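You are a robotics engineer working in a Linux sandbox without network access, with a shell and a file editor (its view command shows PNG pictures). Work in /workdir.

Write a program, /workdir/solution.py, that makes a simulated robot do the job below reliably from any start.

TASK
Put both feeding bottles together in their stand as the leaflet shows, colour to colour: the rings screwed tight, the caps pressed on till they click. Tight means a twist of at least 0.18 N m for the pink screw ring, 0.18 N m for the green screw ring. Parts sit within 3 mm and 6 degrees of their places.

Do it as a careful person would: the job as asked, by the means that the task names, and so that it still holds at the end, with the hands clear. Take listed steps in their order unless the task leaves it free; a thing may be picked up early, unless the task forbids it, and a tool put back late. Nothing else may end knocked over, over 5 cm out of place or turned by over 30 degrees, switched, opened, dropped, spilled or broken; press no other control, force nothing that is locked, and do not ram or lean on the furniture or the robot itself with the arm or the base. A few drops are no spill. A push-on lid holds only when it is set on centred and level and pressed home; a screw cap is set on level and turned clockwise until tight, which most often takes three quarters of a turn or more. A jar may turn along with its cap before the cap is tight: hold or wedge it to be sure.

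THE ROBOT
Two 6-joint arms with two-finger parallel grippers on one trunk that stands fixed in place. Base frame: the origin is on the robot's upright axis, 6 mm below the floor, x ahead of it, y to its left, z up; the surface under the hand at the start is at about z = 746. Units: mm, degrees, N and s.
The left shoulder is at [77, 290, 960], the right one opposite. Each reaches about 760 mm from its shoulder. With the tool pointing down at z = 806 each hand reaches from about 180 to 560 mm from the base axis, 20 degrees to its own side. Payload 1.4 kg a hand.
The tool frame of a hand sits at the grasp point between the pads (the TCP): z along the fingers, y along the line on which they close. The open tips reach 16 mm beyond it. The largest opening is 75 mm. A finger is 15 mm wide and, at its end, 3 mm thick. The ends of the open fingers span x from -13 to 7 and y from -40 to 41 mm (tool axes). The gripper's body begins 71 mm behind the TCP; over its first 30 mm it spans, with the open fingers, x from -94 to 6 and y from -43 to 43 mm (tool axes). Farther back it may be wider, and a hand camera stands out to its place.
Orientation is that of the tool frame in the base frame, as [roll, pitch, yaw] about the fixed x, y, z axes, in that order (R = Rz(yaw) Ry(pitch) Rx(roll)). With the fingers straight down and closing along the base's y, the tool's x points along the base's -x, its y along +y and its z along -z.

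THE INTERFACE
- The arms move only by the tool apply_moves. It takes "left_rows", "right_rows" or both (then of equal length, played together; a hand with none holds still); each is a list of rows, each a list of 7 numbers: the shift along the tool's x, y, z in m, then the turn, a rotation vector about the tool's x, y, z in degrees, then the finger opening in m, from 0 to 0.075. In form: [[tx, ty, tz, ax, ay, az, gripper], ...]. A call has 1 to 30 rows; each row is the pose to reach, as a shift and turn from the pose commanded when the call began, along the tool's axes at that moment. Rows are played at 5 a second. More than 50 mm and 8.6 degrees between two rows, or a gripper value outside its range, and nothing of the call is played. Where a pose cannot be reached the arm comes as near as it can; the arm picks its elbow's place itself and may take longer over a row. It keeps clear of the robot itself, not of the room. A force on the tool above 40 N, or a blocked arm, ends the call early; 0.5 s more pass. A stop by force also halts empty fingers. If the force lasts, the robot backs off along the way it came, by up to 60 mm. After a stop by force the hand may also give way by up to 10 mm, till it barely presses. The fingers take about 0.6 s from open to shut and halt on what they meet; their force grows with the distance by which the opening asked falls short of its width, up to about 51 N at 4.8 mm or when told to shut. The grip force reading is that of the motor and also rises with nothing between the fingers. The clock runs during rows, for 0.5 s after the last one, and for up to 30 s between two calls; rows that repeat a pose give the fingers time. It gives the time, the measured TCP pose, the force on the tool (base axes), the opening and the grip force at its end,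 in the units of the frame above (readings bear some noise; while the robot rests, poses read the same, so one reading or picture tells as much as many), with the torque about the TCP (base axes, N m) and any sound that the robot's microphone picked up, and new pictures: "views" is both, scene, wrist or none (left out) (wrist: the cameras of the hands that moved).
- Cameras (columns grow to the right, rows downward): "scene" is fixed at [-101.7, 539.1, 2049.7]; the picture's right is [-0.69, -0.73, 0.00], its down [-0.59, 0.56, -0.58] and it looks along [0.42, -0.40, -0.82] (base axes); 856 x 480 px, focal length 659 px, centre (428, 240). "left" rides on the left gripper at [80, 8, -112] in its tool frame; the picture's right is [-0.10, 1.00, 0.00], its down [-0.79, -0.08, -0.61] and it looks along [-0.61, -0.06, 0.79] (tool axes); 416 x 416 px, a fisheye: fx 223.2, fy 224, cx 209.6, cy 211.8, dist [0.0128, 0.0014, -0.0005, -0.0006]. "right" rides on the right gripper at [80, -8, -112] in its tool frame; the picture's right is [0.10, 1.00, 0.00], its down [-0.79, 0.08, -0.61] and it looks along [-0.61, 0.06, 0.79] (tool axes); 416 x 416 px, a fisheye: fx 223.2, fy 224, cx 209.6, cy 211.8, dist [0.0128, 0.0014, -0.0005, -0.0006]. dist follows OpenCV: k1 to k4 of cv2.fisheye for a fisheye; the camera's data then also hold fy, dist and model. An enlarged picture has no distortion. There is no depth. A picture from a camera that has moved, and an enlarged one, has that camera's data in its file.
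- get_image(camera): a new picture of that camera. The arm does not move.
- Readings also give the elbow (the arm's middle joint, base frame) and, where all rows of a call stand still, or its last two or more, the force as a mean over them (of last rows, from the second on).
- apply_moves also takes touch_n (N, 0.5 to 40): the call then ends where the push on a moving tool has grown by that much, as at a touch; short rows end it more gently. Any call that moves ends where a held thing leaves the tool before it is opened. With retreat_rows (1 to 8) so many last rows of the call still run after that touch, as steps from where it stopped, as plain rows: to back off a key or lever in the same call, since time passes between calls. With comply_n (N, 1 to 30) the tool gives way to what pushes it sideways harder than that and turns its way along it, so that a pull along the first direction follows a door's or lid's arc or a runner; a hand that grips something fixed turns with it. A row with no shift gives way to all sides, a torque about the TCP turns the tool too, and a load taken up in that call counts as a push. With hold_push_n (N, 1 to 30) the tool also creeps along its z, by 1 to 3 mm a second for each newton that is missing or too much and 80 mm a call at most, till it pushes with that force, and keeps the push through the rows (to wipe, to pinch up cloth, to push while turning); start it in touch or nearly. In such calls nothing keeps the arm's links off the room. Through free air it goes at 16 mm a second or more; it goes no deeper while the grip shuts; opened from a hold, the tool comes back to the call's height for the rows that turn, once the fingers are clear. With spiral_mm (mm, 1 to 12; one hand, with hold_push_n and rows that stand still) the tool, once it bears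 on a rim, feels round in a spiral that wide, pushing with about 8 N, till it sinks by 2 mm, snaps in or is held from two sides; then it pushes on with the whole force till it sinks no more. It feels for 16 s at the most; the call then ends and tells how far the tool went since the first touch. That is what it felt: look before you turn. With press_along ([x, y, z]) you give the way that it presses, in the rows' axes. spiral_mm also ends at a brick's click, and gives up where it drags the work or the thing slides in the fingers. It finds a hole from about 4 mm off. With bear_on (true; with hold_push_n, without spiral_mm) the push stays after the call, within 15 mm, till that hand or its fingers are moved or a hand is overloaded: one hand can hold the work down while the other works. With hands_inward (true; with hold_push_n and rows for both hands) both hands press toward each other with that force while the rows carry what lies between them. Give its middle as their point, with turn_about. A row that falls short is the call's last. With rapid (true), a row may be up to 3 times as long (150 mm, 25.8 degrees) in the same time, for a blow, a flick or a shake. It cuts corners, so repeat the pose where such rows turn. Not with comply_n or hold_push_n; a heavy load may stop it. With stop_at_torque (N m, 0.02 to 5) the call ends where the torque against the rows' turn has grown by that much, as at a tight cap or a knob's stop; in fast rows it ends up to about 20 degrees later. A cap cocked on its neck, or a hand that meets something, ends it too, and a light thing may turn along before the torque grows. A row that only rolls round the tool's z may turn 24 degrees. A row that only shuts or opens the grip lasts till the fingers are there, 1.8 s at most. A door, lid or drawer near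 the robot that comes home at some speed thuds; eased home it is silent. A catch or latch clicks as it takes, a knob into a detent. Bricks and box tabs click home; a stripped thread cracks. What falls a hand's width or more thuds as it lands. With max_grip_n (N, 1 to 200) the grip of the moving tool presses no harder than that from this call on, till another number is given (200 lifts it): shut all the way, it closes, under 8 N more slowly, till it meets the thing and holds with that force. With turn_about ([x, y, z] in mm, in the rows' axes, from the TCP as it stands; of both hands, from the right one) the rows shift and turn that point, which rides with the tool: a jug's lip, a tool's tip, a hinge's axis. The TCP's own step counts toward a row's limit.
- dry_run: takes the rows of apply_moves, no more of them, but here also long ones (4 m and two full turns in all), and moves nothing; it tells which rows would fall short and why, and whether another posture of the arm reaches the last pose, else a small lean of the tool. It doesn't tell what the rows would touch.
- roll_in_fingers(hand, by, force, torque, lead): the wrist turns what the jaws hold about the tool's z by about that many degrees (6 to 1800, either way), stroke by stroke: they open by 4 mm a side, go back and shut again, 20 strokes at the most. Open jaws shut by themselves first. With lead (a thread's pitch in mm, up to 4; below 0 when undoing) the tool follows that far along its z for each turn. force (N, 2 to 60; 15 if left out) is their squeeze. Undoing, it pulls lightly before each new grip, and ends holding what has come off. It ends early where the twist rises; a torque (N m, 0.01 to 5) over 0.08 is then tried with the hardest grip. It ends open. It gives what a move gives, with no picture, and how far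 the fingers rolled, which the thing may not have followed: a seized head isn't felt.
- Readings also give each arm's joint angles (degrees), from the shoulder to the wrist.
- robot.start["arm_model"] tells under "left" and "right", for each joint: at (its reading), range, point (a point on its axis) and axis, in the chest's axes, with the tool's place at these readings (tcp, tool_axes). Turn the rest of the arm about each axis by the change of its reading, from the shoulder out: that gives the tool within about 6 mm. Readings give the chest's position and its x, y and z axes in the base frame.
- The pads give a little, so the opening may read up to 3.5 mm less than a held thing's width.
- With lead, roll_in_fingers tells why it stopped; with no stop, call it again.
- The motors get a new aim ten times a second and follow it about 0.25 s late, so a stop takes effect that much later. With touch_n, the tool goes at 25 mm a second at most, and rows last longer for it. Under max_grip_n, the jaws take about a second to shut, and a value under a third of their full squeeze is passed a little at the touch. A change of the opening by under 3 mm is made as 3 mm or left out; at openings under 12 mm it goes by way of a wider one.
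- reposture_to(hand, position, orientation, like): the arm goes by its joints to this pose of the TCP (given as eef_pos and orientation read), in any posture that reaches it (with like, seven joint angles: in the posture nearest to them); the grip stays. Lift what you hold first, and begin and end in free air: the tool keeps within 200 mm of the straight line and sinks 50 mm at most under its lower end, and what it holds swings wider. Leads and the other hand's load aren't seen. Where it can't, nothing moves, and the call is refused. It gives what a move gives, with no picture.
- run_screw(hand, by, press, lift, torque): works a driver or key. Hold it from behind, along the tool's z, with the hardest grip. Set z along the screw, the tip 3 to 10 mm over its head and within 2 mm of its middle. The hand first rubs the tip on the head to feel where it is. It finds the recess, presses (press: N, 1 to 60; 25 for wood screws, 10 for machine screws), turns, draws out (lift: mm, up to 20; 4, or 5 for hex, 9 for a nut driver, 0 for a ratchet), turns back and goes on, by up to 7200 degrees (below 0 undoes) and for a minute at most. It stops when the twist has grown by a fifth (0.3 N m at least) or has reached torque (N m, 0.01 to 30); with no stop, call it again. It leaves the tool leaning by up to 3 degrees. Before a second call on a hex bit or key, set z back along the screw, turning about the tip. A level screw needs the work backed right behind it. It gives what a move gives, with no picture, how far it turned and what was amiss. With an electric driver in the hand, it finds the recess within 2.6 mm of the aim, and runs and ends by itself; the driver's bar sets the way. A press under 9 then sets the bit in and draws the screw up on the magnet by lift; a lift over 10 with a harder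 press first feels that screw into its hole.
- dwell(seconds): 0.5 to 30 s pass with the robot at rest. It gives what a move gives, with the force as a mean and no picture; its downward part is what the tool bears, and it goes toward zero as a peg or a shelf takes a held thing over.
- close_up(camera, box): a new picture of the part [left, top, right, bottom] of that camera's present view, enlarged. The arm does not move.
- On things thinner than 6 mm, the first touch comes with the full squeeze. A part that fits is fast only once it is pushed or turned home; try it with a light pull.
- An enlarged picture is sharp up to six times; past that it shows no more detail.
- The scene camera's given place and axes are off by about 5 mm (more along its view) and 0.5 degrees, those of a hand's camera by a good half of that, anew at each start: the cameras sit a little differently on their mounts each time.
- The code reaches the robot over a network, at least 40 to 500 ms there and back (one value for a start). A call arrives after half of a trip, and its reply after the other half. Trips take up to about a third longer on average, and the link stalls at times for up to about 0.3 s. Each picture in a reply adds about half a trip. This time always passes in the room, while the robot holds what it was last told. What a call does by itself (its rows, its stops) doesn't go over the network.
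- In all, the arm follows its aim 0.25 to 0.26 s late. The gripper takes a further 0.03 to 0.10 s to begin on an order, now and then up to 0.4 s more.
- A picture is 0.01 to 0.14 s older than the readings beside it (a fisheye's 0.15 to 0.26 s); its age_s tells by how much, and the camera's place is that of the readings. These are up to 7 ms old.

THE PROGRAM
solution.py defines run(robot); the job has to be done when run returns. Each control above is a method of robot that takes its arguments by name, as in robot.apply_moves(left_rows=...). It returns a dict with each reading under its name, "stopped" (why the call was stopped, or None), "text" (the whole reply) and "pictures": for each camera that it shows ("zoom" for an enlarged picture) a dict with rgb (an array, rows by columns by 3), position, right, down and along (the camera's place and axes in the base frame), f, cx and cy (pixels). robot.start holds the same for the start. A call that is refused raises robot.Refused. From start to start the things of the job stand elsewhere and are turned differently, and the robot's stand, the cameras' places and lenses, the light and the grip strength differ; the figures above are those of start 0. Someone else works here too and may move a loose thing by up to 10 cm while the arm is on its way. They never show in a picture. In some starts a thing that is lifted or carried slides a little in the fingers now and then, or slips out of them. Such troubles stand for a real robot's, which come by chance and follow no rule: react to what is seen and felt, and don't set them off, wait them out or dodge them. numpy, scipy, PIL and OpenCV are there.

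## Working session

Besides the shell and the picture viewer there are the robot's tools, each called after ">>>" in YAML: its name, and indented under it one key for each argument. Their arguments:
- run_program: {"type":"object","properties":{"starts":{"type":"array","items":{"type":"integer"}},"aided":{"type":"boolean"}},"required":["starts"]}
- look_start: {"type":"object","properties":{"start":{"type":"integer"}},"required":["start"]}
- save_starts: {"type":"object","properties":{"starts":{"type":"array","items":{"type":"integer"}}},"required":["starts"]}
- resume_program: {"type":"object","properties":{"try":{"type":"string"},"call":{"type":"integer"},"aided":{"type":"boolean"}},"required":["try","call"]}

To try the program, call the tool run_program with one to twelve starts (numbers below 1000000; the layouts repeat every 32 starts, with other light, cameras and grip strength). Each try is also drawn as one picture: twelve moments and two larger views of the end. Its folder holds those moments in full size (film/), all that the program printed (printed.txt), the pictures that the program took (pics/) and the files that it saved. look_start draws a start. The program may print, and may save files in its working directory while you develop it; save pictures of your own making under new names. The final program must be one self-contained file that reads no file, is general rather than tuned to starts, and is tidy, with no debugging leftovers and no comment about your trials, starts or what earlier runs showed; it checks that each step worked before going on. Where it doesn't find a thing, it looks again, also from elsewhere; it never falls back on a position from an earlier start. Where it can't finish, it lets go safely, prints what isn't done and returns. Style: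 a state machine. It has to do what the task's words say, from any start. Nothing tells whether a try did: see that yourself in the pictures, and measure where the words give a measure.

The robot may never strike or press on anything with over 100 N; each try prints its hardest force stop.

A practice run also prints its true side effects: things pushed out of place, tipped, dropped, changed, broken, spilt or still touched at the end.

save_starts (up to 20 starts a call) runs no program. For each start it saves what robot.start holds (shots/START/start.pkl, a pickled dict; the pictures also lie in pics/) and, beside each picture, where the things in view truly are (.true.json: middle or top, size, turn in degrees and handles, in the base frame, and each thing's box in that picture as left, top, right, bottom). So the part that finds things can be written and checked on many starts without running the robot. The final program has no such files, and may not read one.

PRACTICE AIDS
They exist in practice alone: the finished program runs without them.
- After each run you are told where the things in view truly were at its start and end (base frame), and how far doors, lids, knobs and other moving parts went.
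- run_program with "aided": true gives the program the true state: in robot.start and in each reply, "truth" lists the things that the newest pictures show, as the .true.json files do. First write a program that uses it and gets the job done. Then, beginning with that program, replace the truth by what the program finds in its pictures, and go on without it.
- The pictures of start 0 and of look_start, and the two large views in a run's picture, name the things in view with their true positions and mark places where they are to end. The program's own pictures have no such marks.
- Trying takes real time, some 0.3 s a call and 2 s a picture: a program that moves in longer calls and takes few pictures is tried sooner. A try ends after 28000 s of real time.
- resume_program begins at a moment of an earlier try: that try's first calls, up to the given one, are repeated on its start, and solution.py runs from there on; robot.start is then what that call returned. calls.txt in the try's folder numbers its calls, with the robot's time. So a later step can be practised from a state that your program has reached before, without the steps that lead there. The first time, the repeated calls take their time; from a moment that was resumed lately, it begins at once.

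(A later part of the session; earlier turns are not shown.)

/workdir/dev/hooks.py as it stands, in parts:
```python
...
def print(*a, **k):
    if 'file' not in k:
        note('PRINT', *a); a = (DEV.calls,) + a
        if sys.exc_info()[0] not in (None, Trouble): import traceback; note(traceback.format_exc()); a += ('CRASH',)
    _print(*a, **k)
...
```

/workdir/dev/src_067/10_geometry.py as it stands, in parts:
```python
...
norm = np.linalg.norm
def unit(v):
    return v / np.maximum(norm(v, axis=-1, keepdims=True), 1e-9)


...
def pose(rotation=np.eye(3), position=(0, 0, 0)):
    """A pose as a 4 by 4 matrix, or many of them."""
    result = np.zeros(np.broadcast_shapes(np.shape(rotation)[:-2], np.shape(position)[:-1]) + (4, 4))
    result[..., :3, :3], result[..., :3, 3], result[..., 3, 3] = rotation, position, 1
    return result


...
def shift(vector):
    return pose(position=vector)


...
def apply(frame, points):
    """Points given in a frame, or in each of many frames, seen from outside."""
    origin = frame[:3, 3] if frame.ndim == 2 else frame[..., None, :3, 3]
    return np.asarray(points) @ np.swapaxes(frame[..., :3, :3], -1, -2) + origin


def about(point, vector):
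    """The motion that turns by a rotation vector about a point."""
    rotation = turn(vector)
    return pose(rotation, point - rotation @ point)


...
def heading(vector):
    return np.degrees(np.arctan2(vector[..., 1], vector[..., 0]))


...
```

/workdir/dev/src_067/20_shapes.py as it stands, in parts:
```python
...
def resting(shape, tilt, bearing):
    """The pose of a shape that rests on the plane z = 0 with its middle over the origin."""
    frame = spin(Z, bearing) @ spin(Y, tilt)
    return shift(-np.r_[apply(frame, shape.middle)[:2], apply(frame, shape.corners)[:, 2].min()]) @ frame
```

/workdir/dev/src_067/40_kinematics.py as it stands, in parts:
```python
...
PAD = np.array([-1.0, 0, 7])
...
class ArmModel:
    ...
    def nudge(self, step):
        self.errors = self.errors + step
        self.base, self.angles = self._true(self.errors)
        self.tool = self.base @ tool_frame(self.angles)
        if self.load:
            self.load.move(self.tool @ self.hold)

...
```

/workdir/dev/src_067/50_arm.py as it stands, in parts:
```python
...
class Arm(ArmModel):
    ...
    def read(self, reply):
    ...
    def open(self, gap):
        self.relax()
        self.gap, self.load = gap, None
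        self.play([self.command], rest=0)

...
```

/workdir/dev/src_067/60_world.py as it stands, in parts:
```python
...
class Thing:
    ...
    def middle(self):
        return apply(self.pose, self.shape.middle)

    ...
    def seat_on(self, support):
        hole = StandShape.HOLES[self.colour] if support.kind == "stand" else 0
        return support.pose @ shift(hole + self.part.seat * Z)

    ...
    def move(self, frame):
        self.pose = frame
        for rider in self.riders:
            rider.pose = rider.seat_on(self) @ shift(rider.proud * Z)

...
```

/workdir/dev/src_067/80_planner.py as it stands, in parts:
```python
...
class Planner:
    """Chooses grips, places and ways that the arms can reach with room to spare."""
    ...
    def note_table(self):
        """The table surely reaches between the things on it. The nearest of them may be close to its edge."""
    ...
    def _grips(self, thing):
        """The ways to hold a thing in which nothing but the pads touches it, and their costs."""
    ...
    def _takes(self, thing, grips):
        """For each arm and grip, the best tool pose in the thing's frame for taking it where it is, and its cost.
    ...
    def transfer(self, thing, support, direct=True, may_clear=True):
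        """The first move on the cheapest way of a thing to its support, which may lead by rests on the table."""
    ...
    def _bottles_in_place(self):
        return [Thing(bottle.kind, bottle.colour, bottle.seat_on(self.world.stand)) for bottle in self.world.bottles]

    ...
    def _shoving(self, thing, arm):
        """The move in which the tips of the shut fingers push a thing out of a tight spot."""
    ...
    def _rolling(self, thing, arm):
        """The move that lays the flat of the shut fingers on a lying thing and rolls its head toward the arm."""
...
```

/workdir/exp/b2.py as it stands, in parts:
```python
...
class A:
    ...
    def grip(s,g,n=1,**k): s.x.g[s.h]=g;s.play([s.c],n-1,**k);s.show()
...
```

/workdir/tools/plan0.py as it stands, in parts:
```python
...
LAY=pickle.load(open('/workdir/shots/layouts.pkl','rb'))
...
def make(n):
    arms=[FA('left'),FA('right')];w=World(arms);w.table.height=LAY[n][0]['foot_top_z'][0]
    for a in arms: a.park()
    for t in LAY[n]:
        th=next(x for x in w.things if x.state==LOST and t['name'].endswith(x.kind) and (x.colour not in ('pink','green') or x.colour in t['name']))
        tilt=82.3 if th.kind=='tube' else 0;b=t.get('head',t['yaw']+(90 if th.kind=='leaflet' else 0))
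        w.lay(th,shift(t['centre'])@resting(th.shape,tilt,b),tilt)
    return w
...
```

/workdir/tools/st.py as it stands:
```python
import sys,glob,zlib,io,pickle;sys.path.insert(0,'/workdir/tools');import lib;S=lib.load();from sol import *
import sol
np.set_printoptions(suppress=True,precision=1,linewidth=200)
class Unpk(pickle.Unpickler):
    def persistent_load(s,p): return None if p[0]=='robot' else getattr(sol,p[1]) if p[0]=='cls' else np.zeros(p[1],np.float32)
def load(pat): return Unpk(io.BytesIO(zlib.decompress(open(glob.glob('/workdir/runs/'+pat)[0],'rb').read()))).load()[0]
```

View /workdir/view/ends.png

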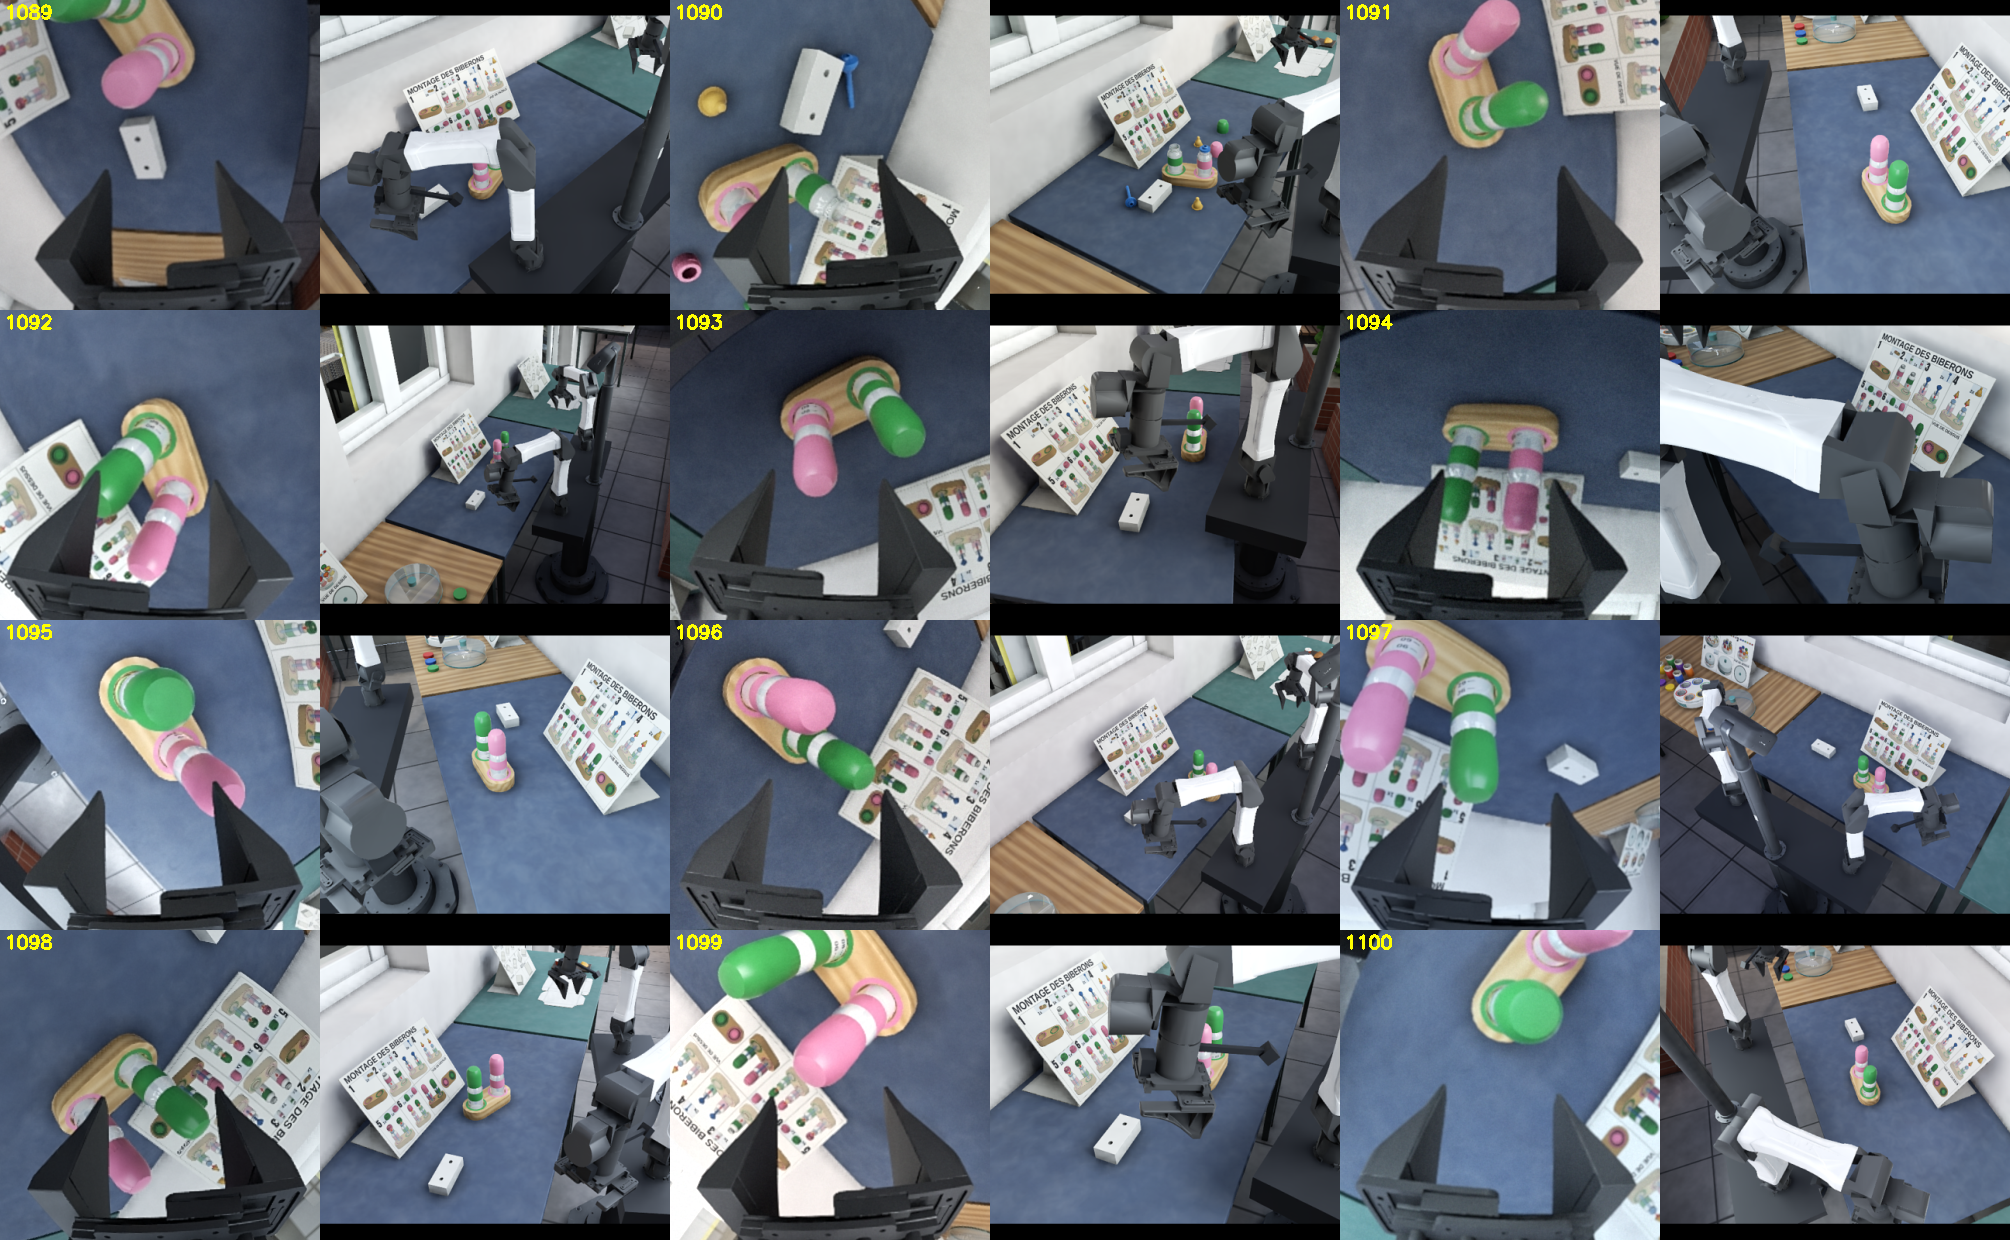

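```bash
cd /workdir; cat tools/plan0.py tools/variants.py tools/lib.py; nproc; cat > /tmp/t.py <<'E'
import sys,time; sys.path.insert(0,'/workdir/tools')
from st import *
for n in ('0032_DRAG','0041_DRAG','0049_DRAG','0058_PICK'):
    job=load('068_start1090/st/'+n); t=job.move.thing; print(n,t.middle,round(heading(t.pose[:3,2])),'tip',t.pose[:3,3],'head',apply(t.pose,101*Z), job.move.drags, round(job.move.cost))
w,p=job.world,job.planner; print(w.block.middle, heading(w.block.pose[:3,0]), w.arms[0].shoulder[:3,3])
P=t.pose; apex=apply(P,-30*Z)
for a in range(-20,30,4):
    t.move(about(apex,a*Z)@P); st=[p._takes(t,p._grips(t)[0])[1].min() for i in range(2)]; r=p._rolling(t,w.arms[0]); s=p._shoving(t,w.arms[0])
    print(a,t.middle,round(heading(t.pose[:3,2])),'take',np.array(st),'roll %.0f shove %.0f'%(r.cost,s.cost),flush=True)
E
python3 /tmp/t.py
```

```text
import sys,pickle,time;sys.path.insert(0,'/workdir/tools');import lib;S=lib.load();from sol import *
np.set_printoptions(suppress=True,precision=0,linewidth=200)
LAY=pickle.load(open('/workdir/shots/layouts.pkl','rb'))
class FA(ArmModel):
    SWEEP=Arm.SWEEP;gap=75;take=Arm.take
    def goto(s,q): s.readings=s.readings_for(q);s.torques=weight_torques(s.readings);s.nudge(0)
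    def park(s): s.goto(joint_angles(spin(Z,45*s.side)@shift((270,0,50))@spin(Y,170)))
def make(n):
    arms=[FA('left'),FA('right')];w=World(arms);w.table.height=LAY[n][0]['foot_top_z'][0]
    for a in arms: a.park()
    for t in LAY[n]:
        th=next(x for x in w.things if x.state==LOST and t['name'].endswith(x.kind) and (x.colour not in ('pink','green') or x.colour in t['name']))
        tilt=82.3 if th.kind=='tube' else 0;b=t.get('head',t['yaw']+(90 if th.kind=='leaflet' else 0))
        w.lay(th,shift(t['centre'])@resting(th.shape,tilt,b),tilt)
    return w
def alpha(m): 
    g=m.grip;return np.degrees(np.arctan2(-g[2,0],-g[2,2]))
def rolled(m):
    t=m.thing;P=t.pose;apex=apply(P,-30*Z);L=m.drags[0]@np.cross(Z,P[:3,2])/2;t.move(shift((m.drags[0]@P[:3,2])*P[:3,2]*[1,1,0]*.5)@about(apex,np.degrees(L/130)*.75*Z)@P)
    return f'ROLL{norm(m.drags[0]):.0f}:{m.cost:.0f}>{heading(t.pose[:3,2]):.0f}'
_cl=Planner._clearing
def _clearing(self,thing,cost):
    m=_cl(self,thing,cost)
    if m: CLEARED.append(f'CLEAR({m.thing} for {thing} {cost:.0f})')
    return m
Planner._clearing=_clearing;CLEARED=[]
def main(n):
    w=make(n);p=Planner(w);p.note_table();t0=time.time();out=[]
    for _ in range(15):
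        ms=p.rescue()
        if not ms: break
        m=ms[0]
        if m.drags is not None: out.append('R'+rolled(m));continue
        out.append(f'RESCUE {m.thing.kind} {alpha(m):.0f}:{m.cost:.0f}');m.thing.move(m.rest)
    for kind in PARTS:
        todo=[t for t in w.parts if t.kind==kind];free=list(w.parts[:2])
        for _ in range(18):
            if not todo: break
            ms=[p.transfer(t,s) for t in todo for s in ([w.stand] if kind=='bottle' else [b for b in free if t.part.colour or b.colour==t.colour])]
            m=min(ms,key=lambda m:m.cost)
            if m.cost==np.inf:
                t=todo.pop(0);out.append(f'**{kind} FAIL {t.middle}**');s=w.stand if kind=='bottle' else [b for b in free if t.part.colour or b.colour==t.colour][0]
            elif m.drags is not None: out.append(rolled(m));continue
            else:
                t,s=m.thing,m.support;out.append(f'{kind[:2]}{m.arm.name[0].upper()}{alpha(m):.0f}{"" if s else ">"}:{m.cost:.0f}')
                if not s: t.move(m.rest);continue
                todo.remove(t)
            t.move(t.seat_on(s))
            if kind!='bottle': t.mount(s);free.remove(s)
            if kind=='ring':
                m=p.regrip(t,True);a=m.arm;a.goto(a.angles_for(t.pose@m.grip));a.opening=48;a.take(t);k=len(p.stroke(a,t.pose,1));a.load=None;t.mount(s)
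                a.park();m=p.regrip(t,False);a=m.arm;a.goto(a.angles_for(t.pose@m.grip));P=s.pose;a.take(s);t1=time.time()
                a.goto(a.angles_for(raised(a.tool,60)))
                try:
                    fr,g=p.meeting(a);r1=p.route(a,a.angles_for(fr@inverse(a.hold)));a.goto(r1[-1]);o=w.other(a);r2=p.route(o,o.angles_for(fr@g@shift(-60*Z)))
                    out.append(f'[{k} {alpha(m):.0f} {fr[:3,3]} t{angle_between(fr[:3,2],Z):.0f} {len(p.stroke(a,fr,1))} {len(r1)}{len(r2)} {time.time()-t1:.0f}s]')
                except Trouble as e: out.append('**'+str(e))
                a.load=None;s.become(LOOSE);s.move(P);a.park();a.opening=75
    print(n,' '.join(out+CLEARED),'%.0fs'%(time.time()-t0),flush=True)
if __name__=='__main__':
    for n in map(int,sys.argv[1:]): main(n)
import json,glob,pickle,os,copy,numpy as np
L=pickle.load(open('shots/layouts.pkl','rb'));new=[]
for l in range(32):
    base=np.array(L[l][0]['centre']);seen={(0,0):[l]}
    for n in range(l+32,170,32):
        if not os.path.exists(f'shots/{n}'): continue
        t=next(t for f in glob.glob(f'shots/{n}/pics/*.true.json') for t in json.load(open(f))['things'] if 'stand' in t['name'])
        d=t['centre']-base;assert abs(t['yaw']-L[l][0]['yaw'])<2,(n,t['yaw'],L[l][0]['yaw'])
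        k=next((k for k in seen if np.hypot(*(d[:2]-k))<4),None)
        if k: seen[k].append(n);continue
        seen[tuple(map(int,d[:2]))]=[n];L[n]=copy.deepcopy(L[l]);new.append(n)
        for t in L[n]:
            t['centre']=list(t['centre']+d)
            if 'foot_top_z' in t: t['foot_top_z']=[z+d[2] for z in t['foot_top_z']]
    print(l,len(L[l]),' '.join(f'{k}{v}'.replace(' ','') for k,v in seen.items()))
pickle.dump(L,open('shots/layouts.pkl','wb'));print(*new)
import glob,os
_here=os.path.dirname(os.path.abspath(__file__))
def load(upto='99'):
    import types,sys
    m=types.ModuleType('sol');sys.modules['sol']=m
    for f in sorted(glob.glob(_here+'/../src/[0-9]*.py')):
        if os.path.basename(f)[:2]<=upto: exec(compile(open(f).read(),f,'exec'),m.__dict__)
    return m
2
0032_DRAG [740.5 267.4 760.2] 115 tip [764.4 217.3 752.5] head [721.3 307.6 766.4] [[-30.5 -23.2   0.9]
 [-46.5 -35.2  14.9]] 51
0041_DRAG [726.6 260.4 761.2] 124 tip [757.6 214.3 753.5] head [701.8 297.4 767.3] [[-21.  -21.4   0.4]
 [-35.1 -35.6  14.4]] 57
0049_DRAG [716.2 250.3 761.2] 131 tip [752.9 208.7 753.5] head [686.7 283.8 767.4] [[ -9.7 -12.7   0. ]
 [-21.8 -28.6  14. ]] 97
0058_PICK [707.9 241.7 761.4] 134 tip [746.5 201.9 753.8] head [676.9 273.8 767.6] None 45
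[609.3 222.8 766.9] 77.43452531985805 [ 60. 300. 960.]
-20 [732.4 258.3 761.4] 114 take [inf inf] roll 56 shove inf
-16 [727.1 255.7 761.4] 118 take [inf inf] roll 58 shove inf
-12 [721.9 252.7 761.4] 122 take [inf inf] roll 63 shove inf
-8 [717.  249.4 761.4] 126 take [inf inf] roll 94 shove inf
-4 [712.3 245.7 761.4] 130 take [23.4 23.3] roll 110 shove inf
0 [707.9 241.7 761.4] 134 take [21.5 14.4] roll inf shove inf
4 [703.8 237.5 761.4] 138 take [12.6 12.2] roll inf shove inf
8 [700.  232.9 761.4] 142 take [11.  10.3] roll inf shove inf
12 [696.5 228.1 761.4] 146 take [9.2 8.6] roll inf shove inf
16 [693.4 223.  761.4] 150 take [11.3  8.3] roll inf shove inf
20 [690.6 217.8 761.4] 154 take [7.4 8.9] roll inf shove inf
24 [688.2 212.3 761.4] 158 take [8.9 8.4] roll inf shove inf
28 [686.2 206.7 761.4] 162 take [9.4 9.2] roll inf shove 83
```

```bash
cd /workdir; ls runs/067_start1090/pics | grep png | tr '\n' ' '; cat tools/pics.py; cat > /tmp/t.py <<'E'
import sys,time; sys.path.insert(0,'/workdir/tools')
from st import *
job=load('068_start1090/st/0058_PICK'); t=job.move.thing
w,p=job.world,job.planner
for placed in (0,1):
  if placed:
    for b in w.bottles: b.move(b.seat_on(w.stand))
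  for h in range(115,155,5):
    t.move(shift((699,240,w.table.height))@resting(t.shape,82.3,h)); st=[p._takes(t,p._grips(t)[0])[1].min() for i in range(1)]; r=p._rolling(t,w.arms[0]); m=p.transfer(t,w.bottles[0])
    print(placed,h,'take',np.array(st),'roll %.0f transfer %.0f'%(r.cost,m.cost),m.drags is None,flush=True)
E
python3 /tmp/t.py
```

```text
000_left.png 000_right.png 000_scene.png 006_left.png 007_zoom.png 008_zoom.png 009_zoom.png 010_zoom.png 011_zoom.png 013_zoom.png 014_zoom.png 015_zoom.png 016_zoom.png 017_zoom.png 018_zoom.png 021_left.png 023_left.png 026_left.png 030_right.png 031_zoom.png 033_right.png 036_right.png 039_right.png 044_left.png 051_left.png 052_zoom.png 055_left.png 062_left.png 063_zoom.png 066_left.png 074_left.png 075_zoom.png 078_left.png 086_left.png 087_zoom.png 091_left.png 097_left.png 098_zoom.png 101_left.png 102_zoom.png 104_zoom.png 112_left.png 113_zoom.png 115_zoom.png 125_zoom.png 128_left.png 129_zoom.png 131_zoom.png 138_left.png 139_zoom.png 141_zoom.png 152_zoom.png 155_left.png 156_zoom.png 158_zoom.png 166_left.png 167_zoom.png 168_zoom.png 170_zoom.png 179_zoom.png 182_left.png 184_zoom.png 186_left.png 187_zoom.png 189_left.png 190_zoom.png 194_left.png 195_zoom.png 197_left.png 198_zoom.png 200_left.png 201_zoom.png 205_left.png 206_zoom.png 208_left.png 209_zoom.png 210_zoom.png 213_left.png 214_zoom.png 216_left.png 217_zoom.png 219_left.png 220_zoom.png 222_left.png 223_zoom.png import sys, glob, cv2, numpy as np
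d=glob.glob(f'runs/{sys.argv[1]}*')[0]; a,b=int(sys.argv[2]),int(sys.argv[3]); sz=int(sys.argv[4]) if len(sys.argv)>4 else 260
fs=[f for f in sorted(glob.glob(d+'/pics/*.png')) if a<=int(f.split('/')[-1].split('_')[0])<=b]
T=[]
for f in fs:
    t=cv2.resize(cv2.imread(f),(sz,sz),interpolation=cv2.INTER_AREA); cv2.putText(t,f.split('/')[-1][:-4],(4,16),0,.5,(0,255,255),1); T.append(t)
n=1900//sz
while len(T)%n: T.append(0*T[0])
cv2.imwrite('view/a.png',np.vstack([np.hstack(T[i:i+n]) for i in range(0,len(T),n)]))
0 115 take [inf] roll 105 transfer 122 False
0 120 take [21.7] roll inf transfer inf True
0 125 take [inf] roll inf transfer inf True
0 130 take [16.8] roll inf transfer 41 True
0 135 take [15.8] roll inf transfer 36 True
0 140 take [10.5] roll inf transfer 35 True
0 145 take [12.1] roll inf transfer 35 True
0 150 take [9.4] roll inf transfer 31 True
1 115 take [inf] roll 114 transfer 117 False
1 120 take [inf] roll inf transfer 41 True
1 125 take [inf] roll inf transfer inf True
1 130 take [26.2] roll inf transfer 35 True
1 135 take [13.5] roll inf transfer 32 True
1 140 take [11.2] roll inf transfer 30 True
1 145 take [10.9] roll inf transfer 29 True
1 150 take [8.4] roll inf transfer 28 True
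```

```bash
cd /workdir; python3 tools/pics.py 067_start1090 44 98 316; python3 - <<'E'
import cv2,numpy as np
a=cv2.imread('/workdir/view/a.png'); b=np.hstack([cv2.resize(cv2.imread(f'/workdir/runs/067_start1090/pics/{n}.png'),(316,316)) for n in ('186_left','187_zoom','197_left','198_zoom','222_left','223_zoom')]); cv2.imwrite('/workdir/view/a.png',np.vstack([a,b]))
E
```

```text
(no output)
```

View /workdir/view/a.png

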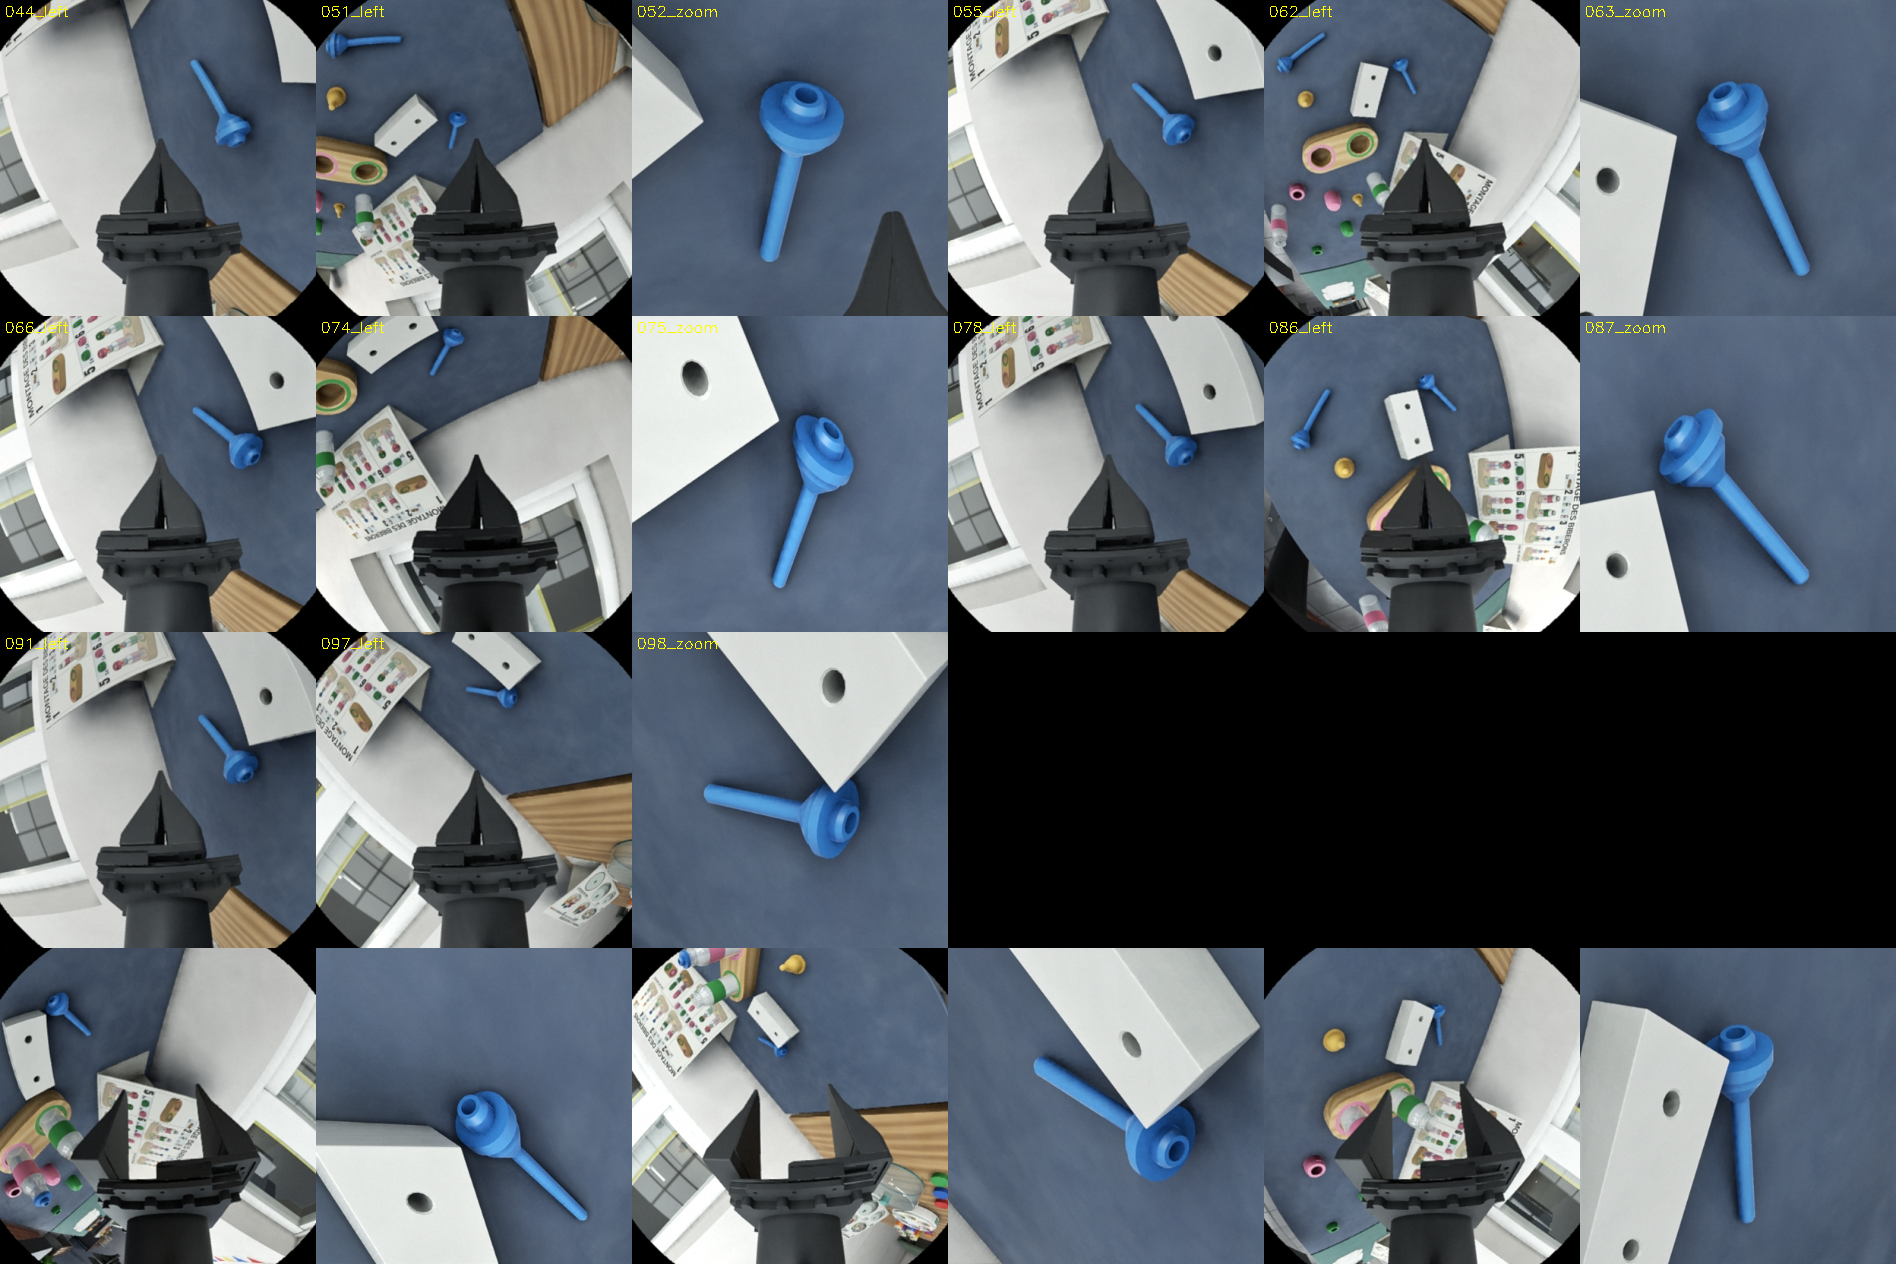

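```bash
cd /workdir; cat > /tmp/t.py <<'E'
import sys,time; sys.path.insert(0,'/workdir/tools')
from plan0 import *
print(len(LAY), sorted(LAY)[32:])
import collections
D=collections.defaultdict(list)
for n in LAY:
    w=make(n)
    for t in w.parts: D[t.kind].append((round(min(norm((t.middle-a.shoulder[:3,3])[:2]) for a in w.arms)),n))
for k,v in D.items(): print(k,sorted(v)[::-1][:12])
E
python3 /tmp/t.py; python3 tools/variants.py | cut -c1-150 | head -34
```

```text
52 [33, 34, 35, 36, 40, 41, 48, 49, 50, 54, 55, 60, 74, 83, 89, 90, 92, 111, 126, 143]
bottle [(708, 60), (695, 60), (673, 28), (660, 28), (654, 11), (622, 8), (613, 2), (603, 143), (599, 13), (596, 19), (585, 143), (585, 111)]
tube [(736, 0), (726, 90), (681, 2), (666, 25), (661, 12), (655, 54), (651, 26), (633, 20), (622, 34), (617, 89), (607, 3), (605, 22)]
teat [(688, 54), (663, 35), (662, 3), (654, 17), (642, 22), (640, 0), (618, 31), (606, 8), (605, 31), (589, 6), (581, 36), (581, 20)]
ring [(674, 24), (650, 48), (649, 25), (644, 9), (639, 7), (622, 12), (605, 14), (600, 89), (595, 16), (591, 0), (588, 9), (567, 30)]
cap [(673, 54), (666, 29), (636, 25), (624, 24), (623, 50), (619, 28), (615, 31), (610, 22), (608, 27), (605, 19), (602, 143), (599, 60)]
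0 12 (0,0)[0,32,64,96,128,160]
1 12 (0,0)[1,65,97,129] (-50,-1)[33,161]
2 11 (0,0)[2,66,98,162] (-81,-136)[34,130]
3 12 (0,0)[3,67,99] (-16,99)[35,131,163]
4 12 (0,0)[4,68] (-4,-100)[36,100,132]
5 13 (0,0)[5,37,69,101,133]
6 12 (0,0)[6,38,70,102,134]
7 12 (0,0)[7,39,71,103,135]
8 12 (0,0)[8,72,104,136] (-103,-45)[40]
9 11 (0,0)[9,105,137] (-100,4)[41,73]
10 11 (0,0)[10,42] (10,49)[74,106,138]
11 12 (0,0)[11,43,75,107,139]
12 12 (0,0)[12,44,76,108,140]
13 13 (0,0)[13,45,77,109,141]
14 12 (0,0)[14,46,78,110,142]
15 12 (0,0)[15,47,79] (-8,100)[111] (53,-46)[143]
16 11 (0,0)[16,80,144] (45,-55)[48,112]
17 12 (0,0)[17,113] (-74,84)[49,81,145]
18 13 (0,0)[18,114,146] (98,151)[50,82]
19 12 (0,0)[19,51,115] (-56,42)[83,147]
20 12 (0,0)[20,52,84,116]
21 13 (0,0)[21,53,85,117]
22 12 (0,0)[22] (45,-55)[54,86,118]
23 12 (0,0)[23] (58,-243)[55,87,119]
24 12 (0,0)[24,56,88,120]
25 11 (0,0)[25,57,121] (-50,3)[89]
26 13 (0,0)[26,58] (131,181)[90,122]
27 12 (0,0)[27,59,91,123]
28 11 (0,0)[28,124] (-11,-199)[60] (-102,-44)[92]
29 13 (0,0)[29,61,93,125]
30 12 (0,0)[30,62,94] (-1,-50)[126]
31 12 (0,0)[31,63,95,127]
33 34 35 36 40 41 74 111 143 48 49 50 83 54 55 89 90 60 92 126
```

```bash
cd /workdir; cat > tools/fartube.py <<'E'
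import sys,time; sys.path.insert(0,'/workdir/tools')
from plan0 import *
def rolled2(m,r,share):
    t=m.thing;P=t.pose;apex=apply(P,-30*Z);side=unit(np.cross(Z,P[:3,2]));L=m.drags[0]@side/2*r.uniform(.7,1.4)
    t.move(shift((m.drags[0]@P[:3,2])*P[:3,2]*[1,1,0]*.5+side*L*(1-share))@about(apex,np.degrees(L/130)*share*Z)@P)
for n in map(int,sys.argv[1:]):
    out=[]; t0=time.time()
    for seed in range(8):
        r=np.random.default_rng(seed); w=make(n); dz=r.uniform(732,751)-w.table.height; w.table.height+=dz; c=r.normal(0,2,2)
        for t in w.things:
            if t.pose is not None: t.move(shift(np.r_[c,dz])@t.pose)
        for a in w.arms: a.nudge(np.r_[r.normal(0,(0.5, 0.6, 0.8, 3.5, 1.8, 2.5)),np.zeros(24)])
        p=Planner(w); p.random=r; p.note_table(); t=max(w.parts[2:4],key=lambda t:t.middle[0]); share=(.25,.5,.75,1)[seed%4]; k=0; res='X'
        for _ in range(20):
            m=p.transfer(t,p._bottles_in_place()[0],direct=False,may_clear=False)
            if m.cost==np.inf:
                p.daring+=1
                if p.daring>2: break
            elif m.drags is not None: rolled2(m,r,share); k+=1
            else: res=f'h{apply(m.grip,PAD)[2]:.0f}s{np.degrees(np.arcsin(abs(m.grip[2,1]))):.0f}'; break
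        out.append(f'{k}:{res}'+(f'{t.middle[:2]}{heading(t.pose[:3,2]):.0f}' if res=='X' else ''))
    print(n,*out,'%.0fs'%(time.time()-t0),flush=True)
E
export OMP_NUM_THREADS=1 OPENBLAS_NUM_THREADS=1; echo 0 90 2 25 12 54 26 20 | timeout 570 xargs -n 1 -P 2 python3 tools/fartube.py
```

```text
90 3:h66s39 0:X[776. 171.]76 6:h101s0 0:X[769. 171.]76 7:h101s0 7:h101s0 5:h101s0 5:h101s0 67s
0 6:h101s0 4:X[769. 318.]-117 8:h101s0 0:X[791. 298.]-108 9:h101s0 7:h101s0 5:h101s0 7:h101s0 78s
2 1:h101s0 1:h101s0 1:h101s0 1:h101s0 1:h101s0 1:h101s0 1:h101s0 1:h101s0 32s
25 0:h101s0 1:h101s0 0:h101s0 1:h101s0 1:h101s0 1:h101s0 0:h101s0 0:h101s0 25s
54 0:h66s30 0:h66s34 0:h66s33 0:h66s24 0:h66s29 0:h66s30 0:h66s25 0:h66s26 27s
12 0:h101s0 1:h101s0 0:h101s0 2:h101s0 1:h101s0 1:h101s0 0:h101s0 0:h101s0 33s
20 0:h101s0 0:h101s0 0:h66s0 0:h66s14 0:h66s17 0:h101s0 0:h66s0 0:h66s0 22s
26 0:h66s32 0:h66s28 0:h66s21 0:h66s22 0:h66s23 0:h66s33 0:h66s30 0:h66s21 34s
```

```bash
cd /workdir; sed -n 75,170p src/40_kinematics.py; cat tools/rollwhy.py | head -30; python3 - <<'E'
import numpy as np,pickle
np.set_printoptions(precision=1,suppress=True)
for seed in range(8):
    r=np.random.default_rng(seed); print(seed, round(r.uniform(732,751)), r.normal(0,2,2), r.normal(0,(0.5, 0.6, 0.8, 3.5, 1.8, 2.5)))
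L=pickle.load(open('/workdir/shots/layouts.pkl','rb'))
for n in (0,2,90,25,12): print(n,[(t['centre'],t.get('head')) for t in L[n] if 'tube' in t['name']],[t['centre'] for t in L[n] if 'block' in t['name']])
E
```

```text
def weight_torques(angles):
    """The torque of the arm's own weight on each joint (N m)."""
    frames = np.array(link_frames(angles))
    axes = np.einsum("jab,jb->ja", frames[:, :3, :3], JOINT_AXES)
    return sum((np.arange(6) <= link) * np.cross(axes, apply(frames[link], place) - frames[:, :3, 3])[:, 2]
               * -0.00981 * mass for link, mass, place in LINK_MASSES)


def hand_balls(side, opening):
    finger = FINGER_BALLS + [0, opening / 2, 0, 0]
    return np.vstack([finger, finger * [1, -1, 1, 1], HAND_BALLS * [1, side, 1, 1]])


class ArmModel:
    """Where an arm and its camera truly are. Its errors are learnt from the pictures."""
    OFFSETS, SAG, PLAY, MOUNT, BASE = (slice(6 * i, 6 * i + 6) for i in range(5))
    BACKLASH = np.array([0.15, 0.08, 0.01, 0.05, 0.11, 0.08])
    PLAY_SIZE = np.array([0.06, 0.07, 0.07, 0.14, 0.14, 0.12])
    # In this posture the readings give the tool's true position, whatever the joints' errors are.
    ZEROED = np.array([-3.3, 29.5, -22.1, -7.4, 0, -1.7])

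    def __init__(self, name):
        self.name, self.side = name, SIDES[name]
        self.shoulder = shift((60, 300 * self.side, 960))
        self.zeroed = self.ZEROED * [self.side, 1, 1, 1, 1, self.side]
        self.zeroed_torques = weight_torques(self.zeroed)
        self.errors = np.r_[0, 0, -0.6, 1.5, 0, 0, 0, 0.05, 0.12, 0.55, 1.0, 0, np.zeros(12),
                            -0.6, 0.5 * self.side, 0.2, 0.2 * self.side, 0.15 * self.side - 0.65, 0]
        self.readings, self.torques, self.ways = self.zeroed, self.zeroed_torques, np.zeros(6)
        self.opening = WIDE_OPEN
        self.dazzled = False  # whether its camera is so bright that pale colours burn out
        self.load, self.hold = None, np.eye(4)
        self.nudge(0)

    def first_doubt(self):
        doubt = doubt_of((0.5, 0.6, 0.8, 3.5, 1.8, 2.5), (0, 0.03, 0.1, 0.25, 0.45, 0), self.PLAY_SIZE,
                         (2.2, 2.2, 2.2, 0.25, 0.25, 0.25), (0.8, 0.8, 1.0, 0.15, 0.15, 0))
        view = np.array([-0.61, 0, 0.79, 0, 0, 0])
        doubt[self.MOUNT, self.MOUNT] += 25 * np.outer(view, view)
        return doubt

    def _true(self, errors):
        """The true frame of the shoulder, and the true joint angles, with these errors."""
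        base = nudged(self.shoulder, errors[self.BASE] * [0, 0, 0, 1, 1, 1])
        zeroed = self.zeroed + errors[self.OFFSETS] + errors[self.SAG] * self.zeroed_torques
        base[:3, 3] += (errors[self.BASE][:3]
                        + (self.shoulder @ tool_frame(self.zeroed) - base @ tool_frame(zeroed))[:3, 3])
        return base, (self.readings + errors[self.OFFSETS] + errors[self.SAG] * self.torques + errors[self.PLAY]
                      - self.BACKLASH * self.ways)

    def nudge(self, step):
        self.errors = self.errors + step
        self.base, self.angles = self._true(self.errors)
        self.tool = self.base @ tool_frame(self.angles)
        if self.load:
            self.load.move(self.tool @ self.hold)

    def camera(self, mount, change=0):
        """The true pose of a camera that is said to sit at mount on the tool."""
        base, angles = self._true(self.errors + change)
        return base @ tool_frame(angles) @ nudged(mount, (self.errors + change)[self.MOUNT])

    def camera_slopes(self, mount):
        """The step of the camera for each of the errors."""
        camera = self.camera(mount)
        return np.array([step_between(camera, self.camera(mount, change))
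                         for change in 0.01 * np.eye(len(self.errors))]).T / 0.01

    def angles_for(self, tools):
        return joint_angles(inverse(self.base) @ tools)

    def readings_for(self, angles):
        readings = angles - self.errors[self.OFFSETS] - self.errors[self.PLAY] + self.BACKLASH * self.ways
        return readings - self.errors[self.SAG] * weight_torques(readings)

    def leeway(self, angles):
        """How far each joint is from its limits, both truly and as it is read."""
        offsets = self.errors[self.OFFSETS]
        return np.minimum(angles - np.maximum(offsets, 0) - LOWEST, HIGHEST - angles + np.minimum(offsets, 0))

    def balls(self, angles, opening):
        """Centres and radii of balls that fill the arm."""
        frames = link_frames(angles)
        groups = ([(frames[-1] @ TOOL, hand_balls(self.side, opening))]
                  + [(frames[i], balls) for i, balls in LINK_BALLS.items()])
        return (np.concatenate([apply(self.base @ frame, balls[:, :3]) for frame, balls in groups], axis=-2),
                np.concatenate([balls[:, 3] for _, balls in groups]))

    @staticmethod
    def own_gap(centres, radii):
        """The room between the camera and the long links of its arm, given the arm's balls."""
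        count = len(hand_balls(1, 0))
        camera, links = count - len(CAMERA_BALLS), slice(count, -len(LINK_BALLS[3]))
        return (norm(centres[:, links] - centres[:, [camera]], axis=2) - radii[links]).min(axis=1) - 35


import sys; sys.path.insert(0,'/workdir/tools'); from plan0 import *
w=make(0); w.lay(w.leaflet,shift((835,-10,0))@resting(w.leaflet.shape,0,0),0); import st; j=st.load('044_start64/st/00[3-4]*_CHOOSE'); w.leaflet.pose=j.world.leaflet.pose; np.set_printoptions(precision=0); p=Planner(w); p.note_table()
for b in w.bottles: b.move(b.seat_on(w.stand))
t=max(w.parts[2:4],key=lambda t:t.middle[0]); o=[x for x in w.parts[2:4] if x is not t][0]; o.move(o.seat_on(w.bottles[1])); o.mount(w.bottles[1])
P=t.pose; apex=apply(P,-30*Z); s=1 if apply(about(apex,5*Z)@P,100*Z)[0]<apply(P,100*Z)[0] else -1
arm=w.arms[0]; print('leaflet',w.leaflet.middle,'block',w.block.middle)
for a in (0,4,8,12,16,20):
    t.move(about(apex,s*a*Z)@P); out=[]
    for ig in (None,None,None,w.block,w.leaflet):
        if ig: keep=ig.pose; ig.pose=None
        r=p._rolling(t,arm); out.append(f'{r.cost:.0f}/{norm(r.drags[0]):.0f}')
        if ig: ig.pose=keep
        elif r.cost<np.inf: best=r; T=t.pose@r.grip
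    print(a,apply(t.pose,101*Z),out)
    for F in (T,shift(best.drags[0])@T,shift(best.drags[1])@T):
        q=arm.angles_for(F); g=w.gaps(arm,q[None],0,[t,*w.arms])[0]; print('    ',q,'leeway',arm.leeway(q),'gaps tbl,own,shelf,leaf,stand,block',g[:6])
0 744 [-0.3  1.3] [ 0.1 -0.3  0.3  4.6  1.7 -1.8]
1 742 [1.6 0.7] [-0.7  0.5  0.4 -1.9  1.   0.9]
2 737 [-1.  -0.8] [-1.2  1.1  0.9 -1.1  1.4  0.7]
3 734 [-5.1  0.8] [-0.3 -0.3 -0.2 -7.1 -0.4 -2.2]
4 750 [-0.3  3.3] [ 0.3 -1.  -0.  -2.2  0.3 -4. ]
5 747 [-2.6 -0.5] [ 0.2  0.7  0.1 -1.9 -1.4  1.9]
6 742 [ 3.6 -5.1] [-0.1  0.6  1.1  2.3  2.7  0.7]
7 744 [ 0.6 -0.5] [-0.4 -0.3 -0.8  0.2  2.4 -1.2]
0 [([459.0, 196.0, 758.0], np.float64(-89.20353807812093)), ([796.0, 297.0, 758.0], np.float64(-107.85664974974762))] [[620.0, 244.0, 764.0]]
2 [([464.0, 324.0, 756.0], np.float64(-145.67073309056053)), ([740.0, 268.0, 757.0], np.float64(114.9187015945017))] []
90 [([np.float64(600.0), np.float64(-61.0), np.float64(761.0)], np.float64(-162.00610399882058)), ([np.float64(774.0), np.float64(170.0), np.float64(761.0)], np.float64(76.46735495934439))] [[np.float64(654.0), np.float64(296.0), np.float64(767.0)]]
25 [([700.0, 116.0, 754.0], np.float64(-137.71744268699993)), ([505.0, 203.0, 754.0], np.float64(-176.18636322242142))] []
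12 [([721.0, 301.0, 743.0], np.float64(-125.7575257458942)), ([396.0, 287.0, 743.0], np.float64(-48.61624175360224))] [[556.0, 306.0, 749.0]]
```

```bash
cd /workdir; python3 - <<'E'
import glob,os,pickle
for d in sorted(glob.glob('runs/0[4-6]*')):
    try: n=int(d.split('start')[1].split('_')[0])
    except: continue
    if n%32 in (0,2,26) and os.path.exists(d+'/printed.txt'):
        t=open(d+'/printed.txt').read().strip().split('\n'); k=os.path.exists(d+'/log.txt') and open(d+'/log.txt').read().count(' DRAG')
        print(d[5:],n%32,k,t[-1][:40])
L=pickle.load(open('shots/layouts.pkl','rb')); print([t for t in L[0] if 'block' in t['name']]); print([n for n in L if not any('block' in t['name'] for t in L[n])]); print([n for n in L if any('leaflet' in t['name'] for t in L[n])])
E
```

```text
041_start66 2 0 651 Both bottles are put together in the
041_start90 26 0 187 Not done: the tube step of the green
042_start32 0 0 71 pick amber teat [638.7 -29.6 764.2] 1
042_start90 26 0 92 pick blue tube [711.9 159.1 760.9] 41
043_start122 26 0 69 pick blue tube [711.9 154.9 755.8] 37
043_start32 0 0 96 pick green bottle [480.3 307.8 806.9]
044_start122 26 0 615 Both bottles are put together in the
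044_start64 0 0 584 Both bottles are put together in the
044_start98 2 0 623 Both bottles are put together in the
053_start1018 26 False Both bottles are put together in their s
053_start1024 0 False Both bottles are put together in their s
053_start1026 2 False Both bottles are put together in their s
056_start1050 26 False Both bottles are put together in their s
059_start1056 0 False Both bottles are put together in their s
059_start1058 2 False Both bottles are put together in their s
060_start1082 26 False Both bottles are put together in their s
060_start1088 0 False Both bottles are put together in their s
060_start1120 0 False Both bottles are put together in their s
067_start1090 2 False Not done: the tube step of the green bot
068_start1090 2 3 667 Both bottles are put together in the
[{'name': 'white draining block', 'centre': [620.0, 244.0, 764.0], 'size': [120.0, 56.0, 36.0], 'yaw': -98.0, 'tilt': 0, 'foot_top_z': [746.0, 782.0], 'box': [389, 256, 423, 284]}]
[2, 9, 10, 16, 25, 28, 34, 41, 74, 48, 89, 60, 92]
[5, 13, 18, 21, 26, 29, 50, 90]
```

```bash
cd /workdir; cp shots/layouts.pkl shots/layouts_old.pkl; cat > tools/fill.py <<'E'
import sys,time,os; sys.path.insert(0,'/workdir/tools')
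from st import *
L=pickle.load(open('/workdir/shots/layouts.pkl','rb')); got={}
for d in sorted(glob.glob('/workdir/runs/0[3-6]*'))[::-1]:
    try: n=int(d.split('start')[1])%32
    except: continue
    s=sorted(glob.glob(d+'/st/*_CHOOSE'))
    if not s or ((n,'block') in got and (n,'leaflet') in got): continue
    try: w=load(s[min(2,len(s)-1)].split('runs/')[1]).world
    except Exception as e: continue
    for t in (w.block,w.leaflet):
        if t.pose is not None and w.stand.pose is not None: got.setdefault((n,t.kind),(t.middle-w.stand.middle,heading(t.pose[:3,0])))
for n in L:
    for k in ('block','leaflet'):
        if not any(k in t['name'] for t in L[n]):
            if (n%32,k) not in got: print('none',n,k); continue
            d,h=got[n%32,k]; L[n].append(dict(name=k,centre=list(L[n][0]['centre']+d),yaw=h-90*(k=='leaflet')))
pickle.dump(L,open('/workdir/shots/layouts.pkl','wb')); print(L[2][-2:])
E
python3 tools/fill.py; export OMP_NUM_THREADS=1 OPENBLAS_NUM_THREADS=1; echo 0 90 2 25 | timeout 500 xargs -n 1 -P 2 python3 tools/fartube.py
```

```text
[{'name': 'block', 'centre': [np.float64(610.1159802169215), np.float64(222.68600436884452), np.float64(762.0149566309302)], 'yaw': np.float64(77.40351724885574)}, {'name': 'leaflet', 'centre': [np.float64(785.2064497918658), np.float64(-141.44024341423085), np.float64(876.7908332146427)], 'yaw': np.float64(-101.45850072152454)}]
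90 3:h66s39 0:X[776. 171.]76 6:h101s0 0:X[769. 171.]76 7:h101s0 7:h101s0 5:h101s0 5:h101s0 65s
0 6:h101s0 4:X[769. 318.]-117 8:h101s0 0:X[791. 298.]-108 9:h101s0 7:h101s0 5:h101s0 7:h101s0 85s
25 0:h101s0 1:h101s0 0:h101s0 1:h101s0 1:h101s0 1:h101s0 0:h101s0 0:h101s0 30s
2 1:h101s0 3:h66s27 1:h101s0 5:X[715. 241.]136 3:h66s29 4:h66s18 1:h101s0 1:h101s0 68s
```

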